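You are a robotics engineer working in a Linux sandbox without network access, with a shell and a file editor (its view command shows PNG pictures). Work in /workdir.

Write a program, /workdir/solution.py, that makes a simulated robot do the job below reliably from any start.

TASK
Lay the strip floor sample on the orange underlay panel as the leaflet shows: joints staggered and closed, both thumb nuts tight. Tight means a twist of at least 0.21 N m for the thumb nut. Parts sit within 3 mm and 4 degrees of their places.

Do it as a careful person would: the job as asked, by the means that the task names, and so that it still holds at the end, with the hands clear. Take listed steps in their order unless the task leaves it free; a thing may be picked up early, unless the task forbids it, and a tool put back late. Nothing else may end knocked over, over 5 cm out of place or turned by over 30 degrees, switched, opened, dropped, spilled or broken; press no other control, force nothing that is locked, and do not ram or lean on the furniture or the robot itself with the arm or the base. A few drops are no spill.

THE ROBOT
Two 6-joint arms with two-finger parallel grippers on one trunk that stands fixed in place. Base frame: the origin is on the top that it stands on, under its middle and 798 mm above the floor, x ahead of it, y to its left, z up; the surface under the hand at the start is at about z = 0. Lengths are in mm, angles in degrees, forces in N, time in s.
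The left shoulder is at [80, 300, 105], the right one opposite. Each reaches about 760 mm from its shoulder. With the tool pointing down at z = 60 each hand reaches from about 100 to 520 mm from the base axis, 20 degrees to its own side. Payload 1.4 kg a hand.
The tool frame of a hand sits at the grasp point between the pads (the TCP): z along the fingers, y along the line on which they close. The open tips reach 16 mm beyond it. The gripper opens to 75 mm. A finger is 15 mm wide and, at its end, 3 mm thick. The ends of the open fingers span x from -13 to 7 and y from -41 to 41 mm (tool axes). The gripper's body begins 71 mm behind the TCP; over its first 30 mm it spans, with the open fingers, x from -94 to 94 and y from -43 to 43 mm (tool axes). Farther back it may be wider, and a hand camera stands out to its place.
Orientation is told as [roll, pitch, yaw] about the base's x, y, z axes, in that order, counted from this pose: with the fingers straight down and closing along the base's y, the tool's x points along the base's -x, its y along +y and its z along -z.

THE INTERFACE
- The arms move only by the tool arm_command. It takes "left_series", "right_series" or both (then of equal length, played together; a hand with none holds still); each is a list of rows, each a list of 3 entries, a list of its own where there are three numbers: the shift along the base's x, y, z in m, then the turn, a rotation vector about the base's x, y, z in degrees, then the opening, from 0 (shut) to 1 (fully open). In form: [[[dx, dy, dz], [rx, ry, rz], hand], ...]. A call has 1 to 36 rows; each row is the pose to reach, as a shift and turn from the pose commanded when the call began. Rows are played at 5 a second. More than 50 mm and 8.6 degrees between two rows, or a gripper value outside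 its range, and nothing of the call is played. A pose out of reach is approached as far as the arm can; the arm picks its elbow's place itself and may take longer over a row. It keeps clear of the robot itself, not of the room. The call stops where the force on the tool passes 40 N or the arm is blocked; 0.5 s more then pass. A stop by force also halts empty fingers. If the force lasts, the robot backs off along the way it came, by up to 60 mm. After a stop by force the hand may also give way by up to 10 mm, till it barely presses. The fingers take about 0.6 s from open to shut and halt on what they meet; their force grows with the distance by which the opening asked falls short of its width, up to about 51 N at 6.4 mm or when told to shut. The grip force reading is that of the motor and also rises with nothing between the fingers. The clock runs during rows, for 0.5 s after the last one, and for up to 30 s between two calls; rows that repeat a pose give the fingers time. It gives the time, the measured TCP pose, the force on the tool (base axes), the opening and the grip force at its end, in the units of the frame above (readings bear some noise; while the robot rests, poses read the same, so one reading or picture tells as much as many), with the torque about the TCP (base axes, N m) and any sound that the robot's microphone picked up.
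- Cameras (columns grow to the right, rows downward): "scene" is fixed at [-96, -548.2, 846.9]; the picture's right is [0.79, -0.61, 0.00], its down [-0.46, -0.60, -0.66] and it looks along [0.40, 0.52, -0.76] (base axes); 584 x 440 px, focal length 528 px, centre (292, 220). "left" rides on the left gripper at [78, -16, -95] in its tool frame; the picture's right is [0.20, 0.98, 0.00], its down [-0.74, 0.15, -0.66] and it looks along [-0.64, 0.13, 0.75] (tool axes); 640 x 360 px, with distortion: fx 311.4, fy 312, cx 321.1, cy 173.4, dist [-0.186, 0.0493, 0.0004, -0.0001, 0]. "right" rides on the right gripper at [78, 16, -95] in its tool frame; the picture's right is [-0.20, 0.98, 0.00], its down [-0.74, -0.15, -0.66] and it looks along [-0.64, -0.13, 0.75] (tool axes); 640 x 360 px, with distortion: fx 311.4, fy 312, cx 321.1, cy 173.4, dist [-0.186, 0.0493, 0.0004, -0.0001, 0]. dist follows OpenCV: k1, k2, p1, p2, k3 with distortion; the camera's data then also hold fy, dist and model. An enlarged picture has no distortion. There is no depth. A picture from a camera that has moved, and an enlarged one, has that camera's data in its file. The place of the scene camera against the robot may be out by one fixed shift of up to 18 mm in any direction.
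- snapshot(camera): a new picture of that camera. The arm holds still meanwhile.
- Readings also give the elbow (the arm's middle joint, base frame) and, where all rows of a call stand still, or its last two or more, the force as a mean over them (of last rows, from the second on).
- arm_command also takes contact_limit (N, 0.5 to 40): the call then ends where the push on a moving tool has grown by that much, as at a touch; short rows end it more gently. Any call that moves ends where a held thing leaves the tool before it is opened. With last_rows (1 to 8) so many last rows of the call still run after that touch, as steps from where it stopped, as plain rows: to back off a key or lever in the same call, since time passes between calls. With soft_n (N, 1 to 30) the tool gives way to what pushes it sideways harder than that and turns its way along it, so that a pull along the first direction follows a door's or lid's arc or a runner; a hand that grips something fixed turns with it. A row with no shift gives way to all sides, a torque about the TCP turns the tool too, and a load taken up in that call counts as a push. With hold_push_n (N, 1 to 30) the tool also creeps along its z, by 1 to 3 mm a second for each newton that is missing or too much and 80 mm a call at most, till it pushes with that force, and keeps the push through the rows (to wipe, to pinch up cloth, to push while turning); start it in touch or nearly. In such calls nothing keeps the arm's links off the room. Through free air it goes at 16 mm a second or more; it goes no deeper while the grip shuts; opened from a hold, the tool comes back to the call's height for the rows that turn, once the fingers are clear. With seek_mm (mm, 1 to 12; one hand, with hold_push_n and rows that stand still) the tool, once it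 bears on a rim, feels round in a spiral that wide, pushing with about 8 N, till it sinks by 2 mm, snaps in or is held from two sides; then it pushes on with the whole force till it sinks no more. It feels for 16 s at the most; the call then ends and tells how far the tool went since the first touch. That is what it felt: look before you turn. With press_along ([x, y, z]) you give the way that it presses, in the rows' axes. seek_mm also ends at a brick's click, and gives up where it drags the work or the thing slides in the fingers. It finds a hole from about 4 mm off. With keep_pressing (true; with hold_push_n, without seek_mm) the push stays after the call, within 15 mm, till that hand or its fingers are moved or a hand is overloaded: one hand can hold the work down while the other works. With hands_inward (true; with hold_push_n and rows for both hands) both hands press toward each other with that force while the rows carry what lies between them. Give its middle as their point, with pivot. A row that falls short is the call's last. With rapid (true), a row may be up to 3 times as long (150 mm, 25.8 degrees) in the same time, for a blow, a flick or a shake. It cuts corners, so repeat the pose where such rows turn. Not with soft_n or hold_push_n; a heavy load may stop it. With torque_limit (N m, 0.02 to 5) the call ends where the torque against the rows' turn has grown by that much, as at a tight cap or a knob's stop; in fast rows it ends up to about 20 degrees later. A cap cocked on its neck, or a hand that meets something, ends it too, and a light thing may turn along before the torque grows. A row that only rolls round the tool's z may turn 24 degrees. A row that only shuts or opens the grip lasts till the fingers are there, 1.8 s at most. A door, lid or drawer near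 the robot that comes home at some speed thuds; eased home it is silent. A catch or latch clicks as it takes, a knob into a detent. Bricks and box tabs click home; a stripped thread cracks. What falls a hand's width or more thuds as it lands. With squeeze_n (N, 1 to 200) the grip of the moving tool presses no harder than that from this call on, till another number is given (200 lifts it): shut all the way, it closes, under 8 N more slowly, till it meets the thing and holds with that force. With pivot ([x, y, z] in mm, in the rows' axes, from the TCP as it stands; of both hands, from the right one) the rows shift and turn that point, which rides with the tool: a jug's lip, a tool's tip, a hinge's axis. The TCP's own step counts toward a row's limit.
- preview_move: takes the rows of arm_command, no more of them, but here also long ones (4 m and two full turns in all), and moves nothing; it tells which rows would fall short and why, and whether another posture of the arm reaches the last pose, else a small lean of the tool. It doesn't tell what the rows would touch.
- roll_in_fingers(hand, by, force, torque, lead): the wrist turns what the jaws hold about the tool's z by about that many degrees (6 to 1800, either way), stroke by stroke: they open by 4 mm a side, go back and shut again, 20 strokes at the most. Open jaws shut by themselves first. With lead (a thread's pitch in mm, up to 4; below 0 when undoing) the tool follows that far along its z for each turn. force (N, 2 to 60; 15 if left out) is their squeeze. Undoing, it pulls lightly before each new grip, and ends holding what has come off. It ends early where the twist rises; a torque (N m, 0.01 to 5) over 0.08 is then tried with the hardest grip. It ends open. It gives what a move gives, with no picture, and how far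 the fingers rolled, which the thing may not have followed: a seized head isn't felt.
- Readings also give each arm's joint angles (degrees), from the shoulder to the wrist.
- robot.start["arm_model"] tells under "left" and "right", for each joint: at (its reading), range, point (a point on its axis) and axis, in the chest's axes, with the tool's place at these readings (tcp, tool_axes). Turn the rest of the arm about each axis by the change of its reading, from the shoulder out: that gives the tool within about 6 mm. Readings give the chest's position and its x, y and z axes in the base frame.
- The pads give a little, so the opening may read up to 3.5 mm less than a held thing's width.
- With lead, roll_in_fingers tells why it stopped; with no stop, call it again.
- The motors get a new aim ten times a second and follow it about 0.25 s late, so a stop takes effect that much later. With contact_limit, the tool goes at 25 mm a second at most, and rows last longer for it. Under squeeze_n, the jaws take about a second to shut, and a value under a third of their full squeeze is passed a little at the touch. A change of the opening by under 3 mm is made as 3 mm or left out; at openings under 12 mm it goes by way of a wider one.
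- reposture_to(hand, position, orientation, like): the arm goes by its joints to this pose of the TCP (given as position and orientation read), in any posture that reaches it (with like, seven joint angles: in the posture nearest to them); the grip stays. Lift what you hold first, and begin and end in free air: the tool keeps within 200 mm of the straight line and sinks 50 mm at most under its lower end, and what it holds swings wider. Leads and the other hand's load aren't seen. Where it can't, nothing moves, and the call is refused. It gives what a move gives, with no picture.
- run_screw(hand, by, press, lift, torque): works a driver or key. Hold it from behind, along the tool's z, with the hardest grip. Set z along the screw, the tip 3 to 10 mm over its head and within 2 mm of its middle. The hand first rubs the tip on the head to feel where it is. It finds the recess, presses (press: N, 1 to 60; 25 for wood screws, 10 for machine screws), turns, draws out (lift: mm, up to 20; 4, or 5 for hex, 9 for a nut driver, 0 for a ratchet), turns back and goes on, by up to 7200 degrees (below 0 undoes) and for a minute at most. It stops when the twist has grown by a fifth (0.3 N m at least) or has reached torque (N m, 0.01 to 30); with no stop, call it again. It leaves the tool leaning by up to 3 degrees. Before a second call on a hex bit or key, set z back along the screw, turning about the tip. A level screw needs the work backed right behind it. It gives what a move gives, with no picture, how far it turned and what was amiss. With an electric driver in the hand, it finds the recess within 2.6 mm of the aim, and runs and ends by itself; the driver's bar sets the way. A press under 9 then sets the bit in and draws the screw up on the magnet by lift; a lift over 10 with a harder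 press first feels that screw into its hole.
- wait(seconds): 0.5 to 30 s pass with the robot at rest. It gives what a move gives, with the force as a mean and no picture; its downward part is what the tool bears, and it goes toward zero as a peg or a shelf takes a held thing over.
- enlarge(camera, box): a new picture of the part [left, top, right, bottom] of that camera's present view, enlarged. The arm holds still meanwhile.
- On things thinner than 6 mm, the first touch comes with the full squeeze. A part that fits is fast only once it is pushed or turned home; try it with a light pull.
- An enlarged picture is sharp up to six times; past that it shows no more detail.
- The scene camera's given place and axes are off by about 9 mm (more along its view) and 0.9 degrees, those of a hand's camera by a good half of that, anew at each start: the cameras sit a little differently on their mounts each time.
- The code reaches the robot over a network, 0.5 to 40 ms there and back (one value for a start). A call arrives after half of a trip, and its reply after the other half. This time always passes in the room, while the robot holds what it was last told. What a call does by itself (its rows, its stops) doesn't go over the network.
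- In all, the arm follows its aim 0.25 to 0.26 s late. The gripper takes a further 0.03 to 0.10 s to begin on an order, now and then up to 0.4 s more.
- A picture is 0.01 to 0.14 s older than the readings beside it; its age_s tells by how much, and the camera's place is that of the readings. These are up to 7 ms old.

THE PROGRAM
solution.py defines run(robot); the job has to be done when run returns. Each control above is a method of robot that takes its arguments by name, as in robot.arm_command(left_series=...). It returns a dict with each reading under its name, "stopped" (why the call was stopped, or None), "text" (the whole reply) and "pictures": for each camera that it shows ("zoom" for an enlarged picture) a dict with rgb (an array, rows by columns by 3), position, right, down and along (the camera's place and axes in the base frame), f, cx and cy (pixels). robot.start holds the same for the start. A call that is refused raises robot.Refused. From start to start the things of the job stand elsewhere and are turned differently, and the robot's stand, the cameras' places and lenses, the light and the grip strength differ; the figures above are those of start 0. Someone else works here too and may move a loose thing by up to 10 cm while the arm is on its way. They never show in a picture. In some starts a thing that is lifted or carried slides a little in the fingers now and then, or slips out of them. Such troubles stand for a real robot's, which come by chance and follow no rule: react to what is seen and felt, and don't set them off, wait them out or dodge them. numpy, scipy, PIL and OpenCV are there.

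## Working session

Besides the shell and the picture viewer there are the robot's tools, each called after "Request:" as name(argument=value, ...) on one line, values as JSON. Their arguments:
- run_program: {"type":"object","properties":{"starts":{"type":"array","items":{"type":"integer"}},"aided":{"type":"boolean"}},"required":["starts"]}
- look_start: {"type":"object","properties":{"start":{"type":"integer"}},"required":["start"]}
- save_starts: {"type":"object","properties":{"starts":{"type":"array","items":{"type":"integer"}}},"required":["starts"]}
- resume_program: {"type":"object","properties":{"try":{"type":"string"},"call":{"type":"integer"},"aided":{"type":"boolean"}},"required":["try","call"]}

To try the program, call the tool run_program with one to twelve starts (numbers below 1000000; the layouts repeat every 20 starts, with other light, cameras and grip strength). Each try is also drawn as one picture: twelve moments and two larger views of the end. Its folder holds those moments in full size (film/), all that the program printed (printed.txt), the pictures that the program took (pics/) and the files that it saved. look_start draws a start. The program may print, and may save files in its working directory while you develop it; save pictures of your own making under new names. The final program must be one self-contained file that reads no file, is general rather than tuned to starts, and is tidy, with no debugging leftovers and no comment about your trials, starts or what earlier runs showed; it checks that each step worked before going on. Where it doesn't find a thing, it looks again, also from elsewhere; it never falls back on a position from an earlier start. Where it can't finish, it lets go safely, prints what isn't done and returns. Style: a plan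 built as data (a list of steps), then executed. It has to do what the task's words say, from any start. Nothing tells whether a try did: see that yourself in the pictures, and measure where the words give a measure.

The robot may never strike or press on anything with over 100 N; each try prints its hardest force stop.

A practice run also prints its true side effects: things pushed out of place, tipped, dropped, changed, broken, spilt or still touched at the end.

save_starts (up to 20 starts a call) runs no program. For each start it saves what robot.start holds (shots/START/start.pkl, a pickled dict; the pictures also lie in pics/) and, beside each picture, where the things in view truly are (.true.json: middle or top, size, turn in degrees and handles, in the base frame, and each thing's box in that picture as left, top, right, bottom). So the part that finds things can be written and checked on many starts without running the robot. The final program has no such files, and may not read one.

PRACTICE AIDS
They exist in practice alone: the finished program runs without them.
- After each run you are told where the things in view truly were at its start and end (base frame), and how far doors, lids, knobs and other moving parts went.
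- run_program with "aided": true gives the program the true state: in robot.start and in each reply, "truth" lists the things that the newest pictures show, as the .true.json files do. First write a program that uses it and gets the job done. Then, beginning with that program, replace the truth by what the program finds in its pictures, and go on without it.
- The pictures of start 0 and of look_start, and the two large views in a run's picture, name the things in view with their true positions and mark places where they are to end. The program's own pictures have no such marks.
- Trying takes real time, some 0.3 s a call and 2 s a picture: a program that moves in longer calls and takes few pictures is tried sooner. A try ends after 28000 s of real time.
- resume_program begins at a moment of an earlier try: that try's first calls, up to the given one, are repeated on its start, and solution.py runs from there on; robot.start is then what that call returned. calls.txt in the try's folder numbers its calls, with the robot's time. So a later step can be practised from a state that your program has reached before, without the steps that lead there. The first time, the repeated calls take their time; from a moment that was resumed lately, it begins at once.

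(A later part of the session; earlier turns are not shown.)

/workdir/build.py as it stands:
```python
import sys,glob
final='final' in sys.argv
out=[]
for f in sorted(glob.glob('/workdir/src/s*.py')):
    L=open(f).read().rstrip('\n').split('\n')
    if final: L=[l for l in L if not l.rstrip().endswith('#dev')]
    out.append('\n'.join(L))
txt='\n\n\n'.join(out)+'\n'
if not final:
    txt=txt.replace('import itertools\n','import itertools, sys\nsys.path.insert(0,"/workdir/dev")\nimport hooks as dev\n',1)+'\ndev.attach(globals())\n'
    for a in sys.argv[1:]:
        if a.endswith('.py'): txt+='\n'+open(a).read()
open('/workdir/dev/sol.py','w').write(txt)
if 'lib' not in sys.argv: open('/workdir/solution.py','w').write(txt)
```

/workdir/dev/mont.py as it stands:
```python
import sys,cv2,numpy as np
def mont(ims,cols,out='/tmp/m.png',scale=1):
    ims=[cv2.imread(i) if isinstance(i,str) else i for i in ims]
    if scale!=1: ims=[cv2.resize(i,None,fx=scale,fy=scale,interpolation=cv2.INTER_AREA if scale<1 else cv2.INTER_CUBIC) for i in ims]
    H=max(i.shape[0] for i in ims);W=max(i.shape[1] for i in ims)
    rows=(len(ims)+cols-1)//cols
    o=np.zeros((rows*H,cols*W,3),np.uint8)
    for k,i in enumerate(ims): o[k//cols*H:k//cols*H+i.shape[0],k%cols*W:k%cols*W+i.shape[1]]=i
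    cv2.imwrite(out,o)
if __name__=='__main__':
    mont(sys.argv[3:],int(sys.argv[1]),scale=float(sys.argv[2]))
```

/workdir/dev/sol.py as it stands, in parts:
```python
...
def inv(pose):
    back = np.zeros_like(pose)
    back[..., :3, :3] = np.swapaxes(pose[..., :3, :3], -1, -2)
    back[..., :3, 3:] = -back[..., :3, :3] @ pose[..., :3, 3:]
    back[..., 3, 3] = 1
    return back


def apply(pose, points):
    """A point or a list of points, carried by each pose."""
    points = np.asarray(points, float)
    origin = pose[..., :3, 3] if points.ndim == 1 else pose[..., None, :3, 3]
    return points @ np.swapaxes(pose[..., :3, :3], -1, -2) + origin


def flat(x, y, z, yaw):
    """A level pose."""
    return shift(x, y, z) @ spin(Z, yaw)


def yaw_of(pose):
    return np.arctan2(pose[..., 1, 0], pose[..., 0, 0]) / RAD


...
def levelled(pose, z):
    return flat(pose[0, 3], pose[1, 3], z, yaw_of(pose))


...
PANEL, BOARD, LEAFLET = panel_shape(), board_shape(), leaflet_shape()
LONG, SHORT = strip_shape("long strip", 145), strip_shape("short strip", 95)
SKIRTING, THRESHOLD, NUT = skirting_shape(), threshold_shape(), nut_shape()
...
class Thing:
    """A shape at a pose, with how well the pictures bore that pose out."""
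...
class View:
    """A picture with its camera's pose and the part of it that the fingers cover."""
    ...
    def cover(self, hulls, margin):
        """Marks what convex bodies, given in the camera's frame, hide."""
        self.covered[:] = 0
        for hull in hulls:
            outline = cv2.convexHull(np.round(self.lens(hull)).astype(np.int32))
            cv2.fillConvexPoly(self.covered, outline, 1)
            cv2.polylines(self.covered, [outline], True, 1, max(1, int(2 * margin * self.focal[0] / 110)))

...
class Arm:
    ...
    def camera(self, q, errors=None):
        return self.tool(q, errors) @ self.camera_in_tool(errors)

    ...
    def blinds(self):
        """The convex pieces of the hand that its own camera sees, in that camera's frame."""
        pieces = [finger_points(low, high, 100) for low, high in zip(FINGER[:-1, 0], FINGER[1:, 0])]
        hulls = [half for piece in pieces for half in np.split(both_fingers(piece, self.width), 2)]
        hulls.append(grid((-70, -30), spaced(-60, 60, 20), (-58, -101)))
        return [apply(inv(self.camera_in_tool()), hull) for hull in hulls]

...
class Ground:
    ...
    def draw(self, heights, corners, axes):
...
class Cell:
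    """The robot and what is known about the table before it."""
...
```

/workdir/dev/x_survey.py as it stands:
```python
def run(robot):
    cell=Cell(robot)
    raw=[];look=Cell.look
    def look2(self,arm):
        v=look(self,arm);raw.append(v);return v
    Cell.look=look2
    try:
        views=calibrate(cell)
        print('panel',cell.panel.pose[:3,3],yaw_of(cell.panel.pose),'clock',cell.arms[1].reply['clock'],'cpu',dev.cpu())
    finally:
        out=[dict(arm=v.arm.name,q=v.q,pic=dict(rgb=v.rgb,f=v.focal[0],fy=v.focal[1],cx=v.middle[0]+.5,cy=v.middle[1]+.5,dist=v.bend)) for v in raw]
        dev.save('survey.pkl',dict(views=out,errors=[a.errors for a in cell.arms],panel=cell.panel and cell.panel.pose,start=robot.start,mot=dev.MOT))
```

Request:
run_program(starts=[100,103,112,113])

```text
start 100: the program ran to its end; ended at 84 s after 54 calls; force stops 0; side effects: none; picture: runs/009_start100/film.png
truly, at the start (base frame, mm): underlay panel middle [327.0, 56.0, 36.0], turned -89.0 degrees; long floor strip middle [186.0, 276.0, 18.0], turned -70.0 degrees; short floor strip middle [143.0, -49.0, 18.0], turned -64.0 degrees; short floor strip middle [293.0, -339.0, 16.0], turned -92.0 degrees; long floor strip middle [288.0, 291.0, 18.0], turned -90.0 degrees; long floor strip middle [370.0, 293.0, 18.0], turned -89.0 degrees; short floor strip middle [208.0, -180.0, 18.0], turned -100.0 degrees; short floor strip middle [408.0, -213.0, 18.0], turned -151.0 degrees; long floor strip middle [480.0, 312.0, 18.0], turned 0.0 degrees; skirting board middle [306.0, 404.0, 34.0], turned 1.0 degrees; threshold bar middle [494.0, -332.0, 15.0], turned 178.0 degrees; thumb nut middle [518.0, 395.0, 12.0], turned -25.0 degrees; blue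 work board middle [328.0, 56.0, 5.0], turned -89.0 degrees; strip floor leaflet middle [676.0, 124.0, 133.0], turned -87.0 degrees; spirit level middle [630.0, -515.0, 26.0], turned 0.0 degrees
truly, at the end (base frame, mm): underlay panel middle [327.0, 56.0, 36.0], turned -89.0 degrees; long floor strip middle [186.0, 276.0, 18.0], turned -70.0 degrees; short floor strip middle [143.0, -49.0, 18.0], turned -64.0 degrees; short floor strip middle [293.0, -339.0, 16.0], turned -92.0 degrees; long floor strip middle [288.0, 291.0, 18.0], turned -90.0 degrees; long floor strip middle [370.0, 293.0, 18.0], turned -89.0 degrees; short floor strip middle [208.0, -180.0, 18.0], turned -100.0 degrees; short floor strip middle [408.0, -213.0, 18.0], turned -151.0 degrees; long floor strip middle [480.0, 312.0, 18.0], turned 0.0 degrees; skirting board middle [306.0, 404.0, 34.0], turned 1.0 degrees; threshold bar middle [494.0, -332.0, 15.0], turned 178.0 degrees; thumb nut middle [518.0, 395.0, 12.0], turned -25.0 degrees; thumb nut middle [517.0, -205.0, 16.0], turned -82.0 degrees
(np.float64(0.84), 342), (np.float64(0.64), 300), (np.float64(0.55), 320), (np.float64(0.52), 369)]
    spot 0.63 290 50 0 [(np.float64(0.85), 295), (np.float64(0.68), 246), (np.float64(0.57), 307), (np.float64(0.52), 235)]
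    learn left 0.0 0 [  8.02 -22.89  -3.75  -2.09   0.13  -0.25]
    learn left 0.89 261 [10.95 -3.28  2.7   0.66 -0.42 -0.21]
    learn left 0.86 211 [-0.2  -4.06 -4.98 -0.49  0.24  0.05]
    learn left 0.84 342 [ 0.23 -1.87  0.17  0.02  0.14 -0.14]
    learn left 0.85 295 [-3.57 -0.46  1.12  0.01  0.47  0.1 ]
    learn left 0.85 341 [-0.7  -2.13  1.11 -0.33 -0.12 -0.11]
    learn left 0.78 309 [ 0.08  2.92  2.69  0.86 -0.28  0.13]
    learn left 0.87 308 [-0.51  0.87 -1.21  0.53  0.1   0.17]
    learn left 0.83 380 [ 1.34 -1.49  0.06 -0.13  0.26 -0.15]
    learn left 0.89 277 [ 2.37 -0.08 -1.07  0.14 -0.06  0.08]
    learn left 0.86 264 [-0.88  0.96 -1.69  0.2   0.21  0.15]
    spot 0.38 330 65 0 [(np.float64(0.94), 151), (np.float64(0.63), 239), (np.float64(0.52), 208), (np.float64(0.51), 214)]
    spot 0.79 315 70 4 [(np.float64(0.93), 239), (np.float64(0.74), 215), (np.float64(0.57), 331), (np.float64(0.55), 299)]
    spot 0.79 315 70 0 [(np.float64(0.94), 294), (np.float64(0.75), 288), (np.float64(0.64), 314), (np.float64(0.58), 290)]
    learn right 0.94 151 [-5.65 -6.67 -8.85  0.41  0.19 -0.47]
    learn right 0.93 375 [ 2.2   4.38  2.23 -0.07 -0.22 -0.18]
    learn right 0.93 232 [ 1.44  0.52  0.5  -0.14  0.77  0.13]
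    learn right 0.94 130 [ 0.71  0.51  3.86  0.07  1.56 -0.05]
    learn right 0.93 239 [-0.5  -0.78  0.15 -0.04  0.12  0.07]
    learn right 0.87 250 [-0.25  1.54  1.08 -0.83  0.31 -0.09]
    learn right 0.92 332 [ 1.38  0.09 -0.82 -0.32 -0.17  0.03]
    learn right 0.94 296 [-2.1   3.95  0.85  0.26 -0.03 -0.28]
    learn right 0.93 220 [-3.53  1.29  3.61  0.29  0.45 -0.09]
    learn right 0.93 255 [ 0.53  1.63  0.63  0.16  0.04 -0.18]
    learn right 0.9 314 [ 0.51 -0.33 -0.05  0.04  0.3  -0.05]
    misses [ 2.23  5.05  0.35  0.87  1.48  7.8   4.85  2.57  5.29  4.33  4.66  2.23  6.1   0.93  1.53  2.83  1.33  3.09 10.4   2.88  4.55  1.8   2.39] [-0.6   0.27 -1.14 -3.21 -1.64 -3.8   1.24  0.34  6.33 -0.34  0.03 -0.07 -1.54  1.2  -1.8   0.54 -0.85 -0.15  0.    0.01  0.11  0.11  0.41 -0.08 -0.8   0.82 -0.88  0.94 -1.71 -0.3   1.58  2.91 -9.36
 -0.24  0.15  0.07  1.56 -1.06 -3.29 -0.09 -1.16 -0.2   0.    0.02  0.08  0.14  0.06  0.02 56.01 -5.5   0.83]
panel [334.6   46.24   9.  ] -90.31401690277468 clock 84.2 cpu 5.9

start 103: the program ran to its end; ended at 86 s after 54 calls; force stops 0; side effects: none; picture: runs/009_start103/film.png
truly, at the start (base frame, mm): underlay panel middle [302.0, 16.0, 36.0], turned 79.0 degrees; long floor strip middle [203.0, 269.0, 18.0], turned 6.0 degrees; short floor strip middle [296.0, -377.0, 16.0], turned 4.0 degrees; short floor strip middle [214.0, -192.0, 18.0], turned 105.0 degrees; long floor strip middle [345.0, 247.0, 18.0], turned -97.0 degrees; long floor strip middle [426.0, 239.0, 18.0], turned -96.0 degrees; short floor strip middle [383.0, -206.0, 18.0], turned -94.0 degrees; short floor strip middle [465.0, -214.0, 18.0], turned -96.0 degrees; long floor strip middle [508.0, 231.0, 18.0], turned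 -94.0 degrees; skirting board middle [376.0, 358.0, 34.0], turned -6.0 degrees; threshold bar middle [312.0, -304.0, 18.0], turned -6.0 degrees; thumb nut middle [561.0, 368.0, 16.0], turned -68.0 degrees; thumb nut middle [425.0, -387.0, 12.0], turned -141.0 degrees; blue work board middle [357.0, 9.0, 5.0], turned -96.0 degrees; spirit level middle [680.0, -565.0, 26.0], turned 0.0 degrees; strip floor leaflet middle [725.0, -33.0, 133.0], turned -90.0 degrees
truly, at the end (base frame, mm): underlay panel middle [302.0, 16.0, 36.0], turned 79.0 degrees; long floor strip middle [203.0, 269.0, 18.0], turned 6.0 degrees; short floor strip middle [296.0, -377.0, 16.0], turned 4.0 degrees; short floor strip middle [214.0, -192.0, 18.0], turned 105.0 degrees; long floor strip middle [345.0, 247.0, 18.0], turned -97.0 degrees; long floor strip middle [426.0, 239.0, 18.0], turned -96.0 degrees; short floor strip middle [383.0, -206.0, 18.0], turned -94.0 degrees; short floor strip middle [465.0, -214.0, 18.0], turned -96.0 degrees; long floor strip middle [508.0, 231.0, 18.0], turned -94.0 degrees; skirting board middle [376.0, 358.0, 34.0], turned -6.0 degrees; threshold bar middle [312.0, -304.0, 18.0], turned -6.0 degrees; thumb nut middle [425.0, -387.0, 12.0], turned -141.0 degrees
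.56), 298), (np.float64(0.55), 285), (np.float64(0.5), 357)]
    spot 0.65 330 45 76 [(np.float64(0.88), 329), (np.float64(0.63), 357), (np.float64(0.55), 367), (np.float64(0.5), 351)]
    spot 0.34 295 125 76 [(np.float64(0.48), 235), (np.float64(0.45), 233), (np.float64(0.41), 314), (np.float64(0.4), 282)]
    learn left 0.0 0 [ 0. -0.  0.  0.  0.  0.]
    learn left 0.84 224 [-18.32   9.15   6.97   1.28   1.62  -0.06]
    learn left 0.79 312 [-3.92 -2.7   2.68 -0.26  0.56  0.36]
    learn left 0.85 303 [-0.5   1.05  0.45 -0.05  0.2  -0.03]
    learn left 0.81 223 [-2.14  1.9  -0.69  0.42  0.16 -0.39]
    learn left 0.82 234 [-3.99  2.74 -1.05 -0.42  0.04 -0.  ]
    learn left 0.85 248 [ 0.6   3.82  0.    0.18 -0.66 -0.18]
    learn left 0.85 216 [-1.62  0.38  0.28 -0.19  0.17 -0.14]
    learn left 0.84 208 [-1.91 -2.26 -0.85 -0.09 -0.31  0.15]
    learn left 0.84 314 [ 0.27  0.55 -0.82 -0.04 -0.    0.08]
    learn left 0.81 374 [-1.28  0.31  1.07 -0.15  0.29 -0.06]
    spot 0.56 330 20 80 [(np.float64(0.88), 339), (np.float64(0.75), 363), (np.float64(0.63), 327), (np.float64(0.6), 332)]
    spot 0.75 330 40 80 [(np.float64(0.93), 304), (np.float64(0.7), 276), (np.float64(0.58), 267), (np.float64(0.56), 327)]
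    learn right 0.91 291 [-3.35  9.55 -5.07  0.39  0.17  0.39]
    learn right 0.91 479 [-5.43 -1.92 -3.42 -0.24  0.46 -0.33]
    learn right 0.91 300 [-0.97 -3.78  0.07 -0.25  0.05 -0.11]
    learn right 0.93 167 [ 2.03 -1.8   2.   -0.02 -1.39 -0.05]
    learn right 0.93 304 [-0.22 -0.38 -0.03  0.13  0.6  -0.1 ]
    learn right 0.86 212 [-1.11  1.22 -2.22  0.22  0.24 -0.4 ]
    learn right 0.92 221 [-1.24 -3.61 -1.43  0.58  0.36 -0.04]
    learn right 0.94 264 [-2.85  1.43 -2.4   0.09  0.21  0.22]
    learn right 0.94 277 [ 1.02 -2.91  1.81 -0.67 -0.06 -0.11]
    learn right 0.9 364 [-2.2   0.33 -0.85  0.06  0.32 -0.1 ]
    learn right 0.95 275 [ 0.52  0.82 -0.63 -0.19 -0.14  0.09]
    misses [ 1.43  1.72  5.35  2.7   5.84  3.57  2.43  5.    3.87  2.48  3.11  2.79 10.74  3.49  0.72  2.62  1.5   0.55  3.01  3.48  2.98  3.11  2.84] [  0.21   0.84  -1.38   4.78  -1.5   -1.9    1.94   4.5   -5.85   0.19   0.34   0.21   0.16   4.16  -8.34   0.15  -1.1    0.05   0.     0.01   0.13   0.11   0.25  -0.03  -0.08   0.64  -0.38   4.04
   1.6   -0.63   1.72   3.82   8.29  -0.51   0.4    0.31  -0.05  -4.07  -5.93  -0.25  -1.11  -0.02   0.     0.04   0.     0.21   0.37   0.19 -41.15  35.06   0.23]
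panel [284.6   14.12   9.  ] 79.22607493280965 clock 86.1 cpu 5.9

start 112: the program ran to its end; ended at 89 s after 54 calls; force stops 0; side effects: none; picture: runs/009_start112/film.png
truly, at the start (base frame, mm): underlay panel middle [454.0, 5.0, 36.0], turned 89.0 degrees; long floor strip middle [189.0, 247.0, 15.0], turned -92.0 degrees; short floor strip middle [204.0, -189.0, 18.0], turned -23.0 degrees; short floor strip middle [212.0, 83.0, 18.0], turned 130.0 degrees; long floor strip middle [305.0, 247.0, 18.0], turned -121.0 degrees; long floor strip middle [437.0, 239.0, 18.0], turned -91.0 degrees; short floor strip middle [433.0, -208.0, 18.0], turned -89.0 degrees; short floor strip middle [515.0, -209.0, 18.0], turned -91.0 degrees; long floor strip middle [519.0, 238.0, 18.0], turned -89.0 degrees; skirting board middle [377.0, 353.0, 34.0], turned 0.0 degrees; threshold bar middle [319.0, -337.0, 18.0], turned 100.0 degrees; thumb nut middle [547.0, 354.0, 16.0], turned -90.0 degrees; thumb nut middle [533.0, -384.0, 12.0], turned 57.0 degrees; blue work board middle [389.0, 3.0, 5.0], turned -90.0 degrees; strip floor leaflet middle [715.0, 47.0, 133.0], turned -91.0 degrees; spirit level middle [680.0, -565.0, 26.0], turned 0.0 degrees
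truly, at the end (base frame, mm): underlay panel middle [454.0, 5.0, 36.0], turned 89.0 degrees; long floor strip middle [189.0, 247.0, 15.0], turned -92.0 degrees; short floor strip middle [204.0, -189.0, 18.0], turned -23.0 degrees; short floor strip middle [212.0, 83.0, 18.0], turned 130.0 degrees; long floor strip middle [305.0, 247.0, 18.0], turned -121.0 degrees; long floor strip middle [437.0, 239.0, 18.0], turned -91.0 degrees; short floor strip middle [433.0, -208.0, 18.0], turned -89.0 degrees; short floor strip middle [515.0, -209.0, 18.0], turned -91.0 degrees; long floor strip middle [519.0, 238.0, 18.0], turned -89.0 degrees; skirting board middle [377.0, 353.0, 34.0], turned 0.0 degrees; threshold bar middle [319.0, -337.0, 18.0], turned 100.0 degrees; thumb nut middle [547.0, 354.0, 16.0], turned -90.0 degrees; thumb nut middle [533.0, -384.0, 12.0], turned 57.0 degrees

    learn left 0.85 284 [ 1.02  3.08 -3.03  0.13 -0.89 -0.26]
    learn left 0.75 347 [-1.93 -1.09 -0.37 -0.32  0.29  0.22]
    learn left 0.84 319 [ 0.42  6.63 -3.03  0.77 -0.18 -0.19]
    learn left 0.82 294 [-2.38 -0.83  3.16 -0.49  0.57 -0.21]
    learn left 0.79 332 [ 0.03  1.58 -2.42  0.09 -0.2  -0.  ]
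    learn left 0.77 249 [-1.7   0.97  1.36  0.26  0.04 -0.02]
    learn left 0.82 297 [ 0.93 -1.01 -0.76 -0.24 -0.21  0.08]
    learn left 0.85 291 [ 0.75 -0.88  0.07 -0.05  0.12  0.16]
    spot 0.38 555 -465 28 [(np.float64(0.25), 100), (np.float64(0.21), 151), (np.float64(0.2), 136), (np.float64(0.19), 133)]
    spot 0.32 545 -455 32 [(np.float64(0.18), 319), (np.float64(0.18), 307), (np.float64(0.16), 403), (np.float64(0.16), 283)]
    spot 0.45 515 -475 12 [(np.float64(0.23), 347), (np.float64(0.21), 328), (np.float64(0.2), 341), (np.float64(0.18), 318)]
    spot 0.36 470 -480 0 [(np.float64(0.3), 305), (np.float64(0.3), 342), (np.float64(0.28), 332), (np.float64(0.25), 269)]
    spot 0.8 440 25 84 [(np.float64(0.86), 226), (np.float64(0.68), 255), (np.float64(0.61), 281), (np.float64(0.51), 290)]
    spot 0.32 415 -20 84 [(np.float64(0.79), 324), (np.float64(0.59), 301), (np.float64(0.56), 369), (np.float64(0.53), 352)]
    learn right 0.78 69 [  5.15 -22.02  -0.07  -0.76   1.77  -0.72]
    learn right 0.82 263 [ 26.31 -23.62  -5.11   0.48  -2.2   -0.23]
    learn right 0.85 158 [ 9.79 -2.78 -4.26 -1.22 -2.69 -0.86]
    learn right 0.94 78 [ 5.46  1.72 -0.97  0.13 -1.68  0.12]
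    learn right 0.84 225 [  5.83   0.8  -14.22   1.88  -2.32   0.51]
    learn right 0.89 321 [ 2.91 -7.32 17.97 -2.15 -1.16  0.33]
    learn right 0.86 278 [  0.26   2.89 -11.43   1.8    0.17  -0.57]
    learn right 0.85 237 [-0.5  -1.53 -2.25 -0.41  0.32  0.29]
    learn right 0.78 203 [-1.18 -1.75  4.51 -0.53  0.21 -0.04]
    learn right 0.89 338 [ 5.04  0.9   0.56  0.34  0.24 -0.06]
    learn right 0.82 261 [ 4.41  1.67  1.84 -0.23 -0.   -0.07]
    misses [  6.78   1.16   4.44   3.12  12.74   7.96   5.01   0.32   4.9    2.45   1.86 468.25   0.79   6.86   5.57   1.6    2.93   5.22  47.26   3.44  13.52] [ 2.08  0.57 -0.32  2.88 -0.34 -0.12 -2.24 -2.26 -4.5   0.04 -0.52 -0.38  4.65  1.04 -3.8   0.2  -1.16  0.52  0.    0.03  0.07  0.16  0.32 -0.11  2.24  2.56 -3.08 -3.88 -0.02 -5.43 -0.41 -3.13 -5.75
 -0.41 -0.07 -0.14 -4.64 -1.11  2.09 -0.27 -0.63  0.56  0.   -0.04  0.13  0.05  0.16 -0.03 29.44  4.92  2.42]
panel [458.63  22.24   9.  ] 91.30962929692211 clock 88.7 cpu 7.2

start 113: the program ran to its end; ended at 84 s after 54 calls; force stops 0; side effects: none; picture: runs/009_start113/film.png
truly, at the start (base frame, mm): underlay panel middle [391.0, 200.0, 36.0], turned -90.0 degrees; long floor strip middle [190.0, 422.0, 17.0], turned -1.0 degrees; short floor strip middle [203.0, 200.0, 18.0], turned 123.0 degrees; short floor strip middle [363.0, -162.0, 18.0], turned -64.0 degrees; long floor strip middle [357.0, 436.0, 18.0], turned -91.0 degrees; long floor strip middle [438.0, 436.0, 18.0], turned -90.0 degrees; short floor strip middle [460.0, -186.0, 17.0], turned 107.0 degrees; short floor strip middle [585.0, -196.0, 16.0], turned 119.0 degrees; long floor strip middle [521.0, 436.0, 18.0], turned -89.0 degrees; skirting board middle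 [361.0, 576.0, 34.0], turned 165.0 degrees; threshold bar middle [215.0, -85.0, 18.0], turned 122.0 degrees; thumb nut middle [516.0, 586.0, 12.0], turned -160.0 degrees; thumb nut middle [453.0, -69.0, 16.0], turned 149.0 degrees; spirit level middle [680.0, -365.0, 26.0], turned 0.0 degrees; blue work board middle [392.0, 200.0, 5.0], turned -90.0 degrees
truly, at the end (base frame, mm): underlay panel middle [391.0, 200.0, 36.0], turned -90.0 degrees; long floor strip middle [190.0, 422.0, 17.0], turned -1.0 degrees; short floor strip middle [203.0, 200.0, 18.0], turned 123.0 degrees; short floor strip middle [363.0, -162.0, 18.0], turned -64.0 degrees; long floor strip middle [357.0, 436.0, 18.0], turned -91.0 degrees; long floor strip middle [438.0, 436.0, 18.0], turned -90.0 degrees; short floor strip middle [460.0, -186.0, 17.0], turned 107.0 degrees; short floor strip middle [585.0, -196.0, 16.0], turned 119.0 degrees; long floor strip middle [521.0, 436.0, 18.0], turned -89.0 degrees; skirting board middle [361.0, 576.0, 34.0], turned 165.0 degrees; threshold bar middle [215.0, -85.0, 18.0], turned 122.0 degrees; thumb nut middle [516.0, 586.0, 12.0], turned -160.0 degrees; thumb nut middle [453.0, -69.0, 16.0], turned 149.0 degrees
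.53), 230)]
    spot 0.42 380 220 0 [(np.float64(0.89), 310), (np.float64(0.7), 272), (np.float64(0.57), 273), (np.float64(0.45), 320)]
    spot 0.45 350 220 0 [(np.float64(0.88), 377), (np.float64(0.74), 321), (np.float64(0.62), 339), (np.float64(0.5), 389)]
    learn left 0.9 135 [11.25  8.45  3.43  1.24 -0.68 -0.01]
    learn left 0.88 356 [-2.65 -1.    4.34 -0.08 -0.42  0.14]
    learn left 0.86 274 [ 2.86  1.96 -2.59  0.77 -0.47 -0.15]
    learn left 0.92 261 [-0.41  0.36 -0.3  -0.07 -0.35 -0.22]
    learn left 0.89 310 [ 0.06  0.1   0.27 -0.16 -0.35 -0.09]
    learn left 0.9 195 [ 1.35 -3.11  1.38  0.53 -0.2  -0.15]
    learn left 0.88 319 [ 1.02 -1.4  -0.16 -0.64 -0.25 -0.16]
    learn left 0.87 264 [-1.77  1.1   1.29 -0.04 -0.04  0.29]
    learn left 0.91 362 [-0.35 -1.21 -2.62 -0.27  0.35 -0.07]
    learn left 0.88 339 [ 0.12 -0.17  0.96 -0.02  0.49 -0.19]
    learn left 0.86 263 [-0.53  0.88 -0.91  0.42 -0.19  0.17]
    spot 0.45 375 -315 48 [(np.float64(0.19), 287), (np.float64(0.19), 239), (np.float64(0.18), 228), (np.float64(0.16), 252)]
    spot 0.38 410 -295 24 [(np.float64(0.25), 336), (np.float64(0.25), 345), (np.float64(0.24), 404), (np.float64(0.24), 339)]
    spot 0.54 385 210 88 [(np.float64(0.93), 269), (np.float64(0.8), 199), (np.float64(0.65), 290), (np.float64(0.57), 263)]
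    learn right 0.93 29 [ -6.24 -11.27 -17.89  -0.75  -0.76   0.7 ]
    learn right 0.88 237 [ -6.67  -6.21 -15.28  -1.87  -1.13   0.76]
    learn right 0.89 136 [-4.58  0.2   0.24 -0.58  1.59  0.5 ]
    learn right 0.0 0 [0. 0. 0. 0. 0. 0.]
    learn right 0.95 153 [-0.26 -0.27  2.81 -0.16  0.91  0.21]
    learn right 0.92 349 [ 0.15 -6.69 -8.29 -0.78 -0.86  0.37]
    learn right 0.9 295 [ 1.14  0.35 -2.47 -0.32 -0.36 -0.03]
    learn right 0.79 388 [ 0.23  1.41  1.98 -0.25  0.13 -0.1 ]
    learn right 0.92 340 [ 0.54  0.53  0.41  0.13  0.08 -0.12]
    learn right 0.88 300 [ 3.25  3.57  0.42  0.59 -0.43 -0.47]
    learn right 0.87 336 [ 0.4  -1.    0.65  0.13  0.02  0.07]
    misses [7.87 5.6  1.06 3.14 1.07 0.58 4.17 7.7  5.39 1.45 6.69 5.52 0.97 2.11 2.67 1.72 3.17 1.78 2.41 5.13 2.97 2.08] [ 0.97  0.31 -0.51  2.1  -2.59  0.5  -2.06 -0.88  1.   -0.08  0.55  0.55  1.09  2.27 -2.54  0.39 -0.73  0.24  0.    0.02  0.08  0.23  0.43  0.11  0.08  1.51 -1.56  0.94  1.67 -4.19 -2.11  0.48 -4.62
 -0.25  0.16  0.14 -1.1  -2.23 -2.65 -0.25 -1.61  0.02  0.    0.01  0.1   0.02  0.36 -0.08 14.11  3.9   0.07]
panel [384.36 202.57   9.  ] -89.43858299657062 clock 83.6 cpu 5.6
```

```bash
cd /workdir/dev; export OMP_NUM_THREADS=1 OPENBLAS_NUM_THREADS=1; sed -i "s/^def say(\*a).*/def say(*a):\n    with open('log.txt','a') as f: print(*a,file=f)/" hooks.py; cat > data.py <<'E'
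import pickle,glob,json,numpy as np,sol,re
from sol import *
from mont import mont
def load(run):
    if isinstance(run,int): run=sorted(glob.glob(f'/workdir/runs/*_start{run}/survey.pkl'))[-1]
    d=pickle.load(open(run,'rb'))
    class R: start=d['start']
    c=Cell(R);c.panel=Thing(PANEL,d['panel'])
    for a,e in zip(c.arms,d['errors']): a.errors=e
    V=[]
    for v in d['views']:
        a=c.arms[v['arm']=='right'];w=View(v['pic'],a.camera(v['q']));w.arm,w.q=a,v['q'];w.cover(a.blinds(),2);V.append(w)
    return c,V,d
AB={'long floor strip':LONG,'short floor strip':SHORT,'skirting board':SKIRTING,'threshold bar':THRESHOLD,'thumb nut':NUT,'blue work board':BOARD,'strip floor leaflet':LEAFLET}
def truth(n,panel):
    T={}
    for c in ['scene','left','right']:
        for t in json.load(open(f'/workdir/shots/{n%20}/pics/000_{c}.true.json'))['things']: T[t['name'],tuple(t['centre'])]=t
    p=[t for t in T.values() if t['name']=='underlay panel'][0]
    G=levelled(panel,0)@inv(flat(p['centre'][0],p['centre'][1],0,p['yaw']))
    return [(AB[t['name']],apply(G,t['centre']),t['yaw']+yaw_of(G),t['tilt']) for t in T.values() if t['name'] in AB]
E
python3 - <<'E'
from data import *
c,V,d=load(112)
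mont([dev.draw(v,[c.panel]) for v in V[:6]+V[12:18]],3,scale=.66)
E
```

```text
(no output)
```

View /tmp/m.png

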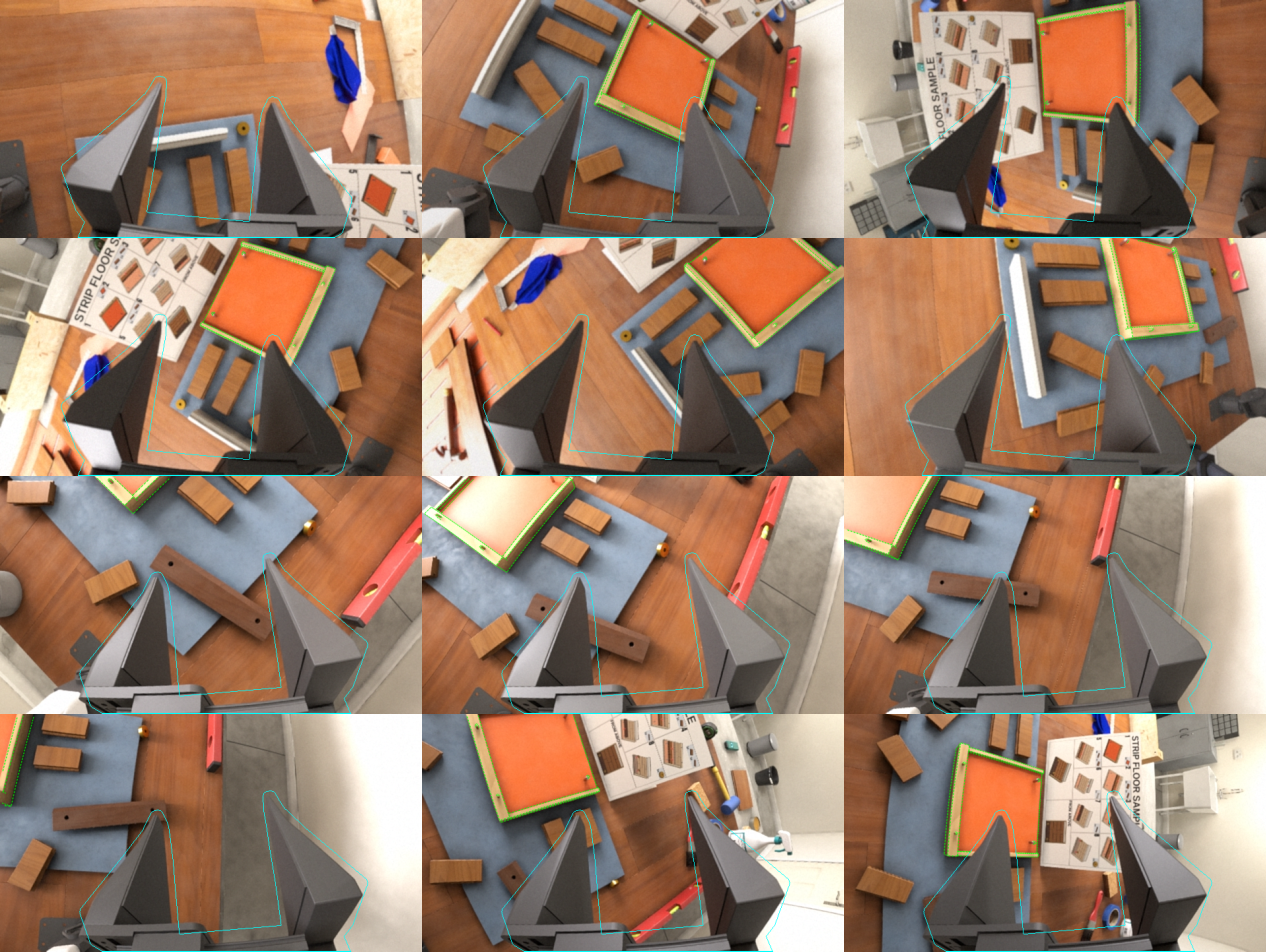

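```bash
cd /workdir/dev; export OMP_NUM_THREADS=1 OPENBLAS_NUM_THREADS=1; python3 - <<'E'
from data import *
ims=[]
for n,k in((100,0),(112,1)):
    c,V,d=load(n)
    vs=[v for v in V if v.arm is c.arms[k]]
    g=[]
    for v in vs:
        I=np.log(v.rgb.astype(np.float32)+25)
        g.append(np.sqrt((cv2.Sobel(I,-1,1,0)**2+cv2.Sobel(I,-1,0,1)**2).sum(2)))
    m=np.median(g,0);im=cv2.cvtColor(np.clip(m*150,0,255).astype(np.uint8),cv2.COLOR_GRAY2BGR)
    im=cv2.resize(im,None,fx=2,fy=2,interpolation=cv2.INTER_CUBIC)
    v=vs[0];v.cover(v.arm.blinds(),0)
    cs,_=cv2.findContours(cv2.resize(v.covered,None,fx=2,fy=2,interpolation=cv2.INTER_NEAREST),cv2.RETR_LIST,cv2.CHAIN_APPROX_SIMPLE);cv2.drawContours(im,cs,-1,(0,0,255),1)
    ims.append(im[200:,100:1200])
mont(ims,1)
E
```

```text
(no output)
```

View /tmp/m.png

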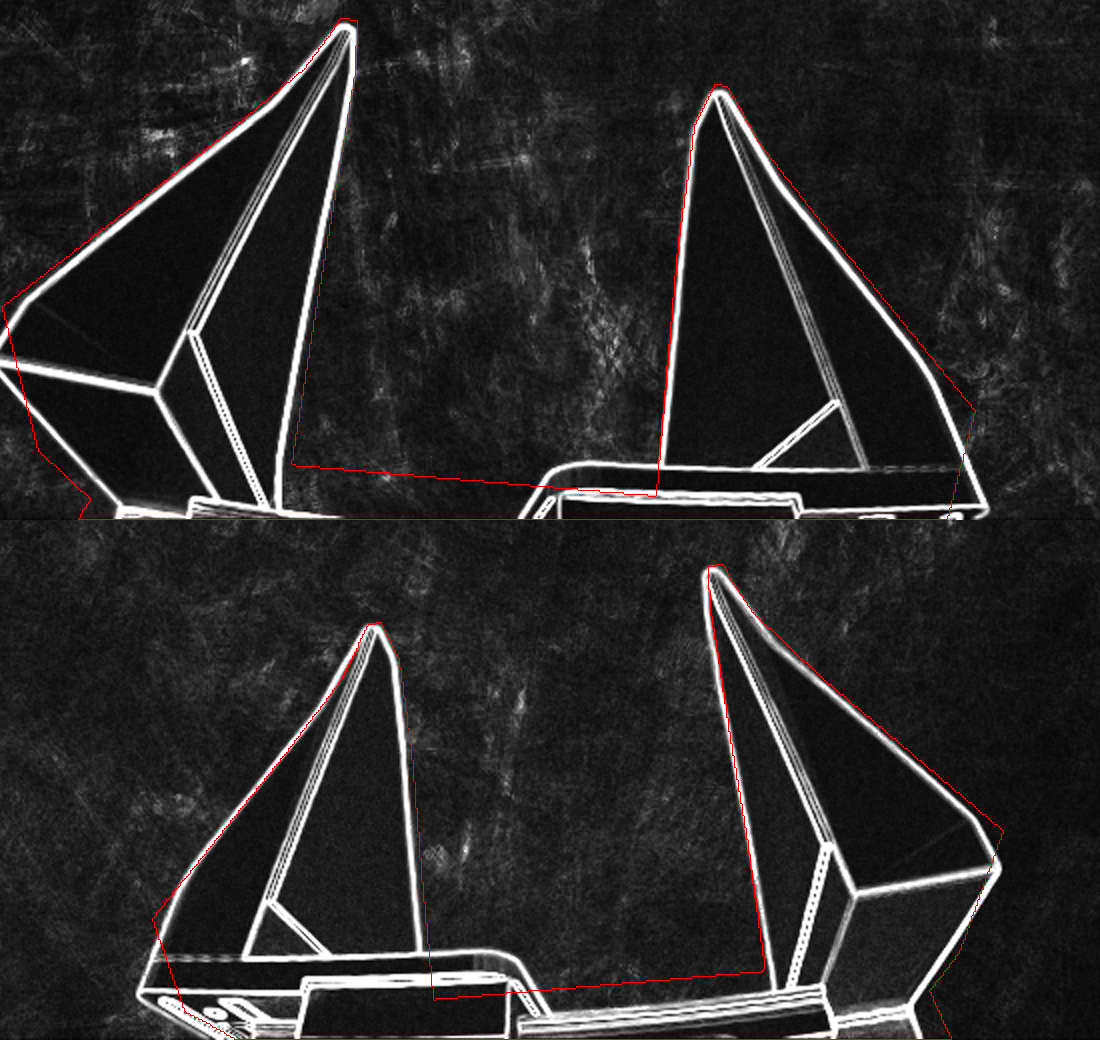

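```bash
cd /workdir; python3 build.py dev/x_survey.py
```

```text
(no output)
```

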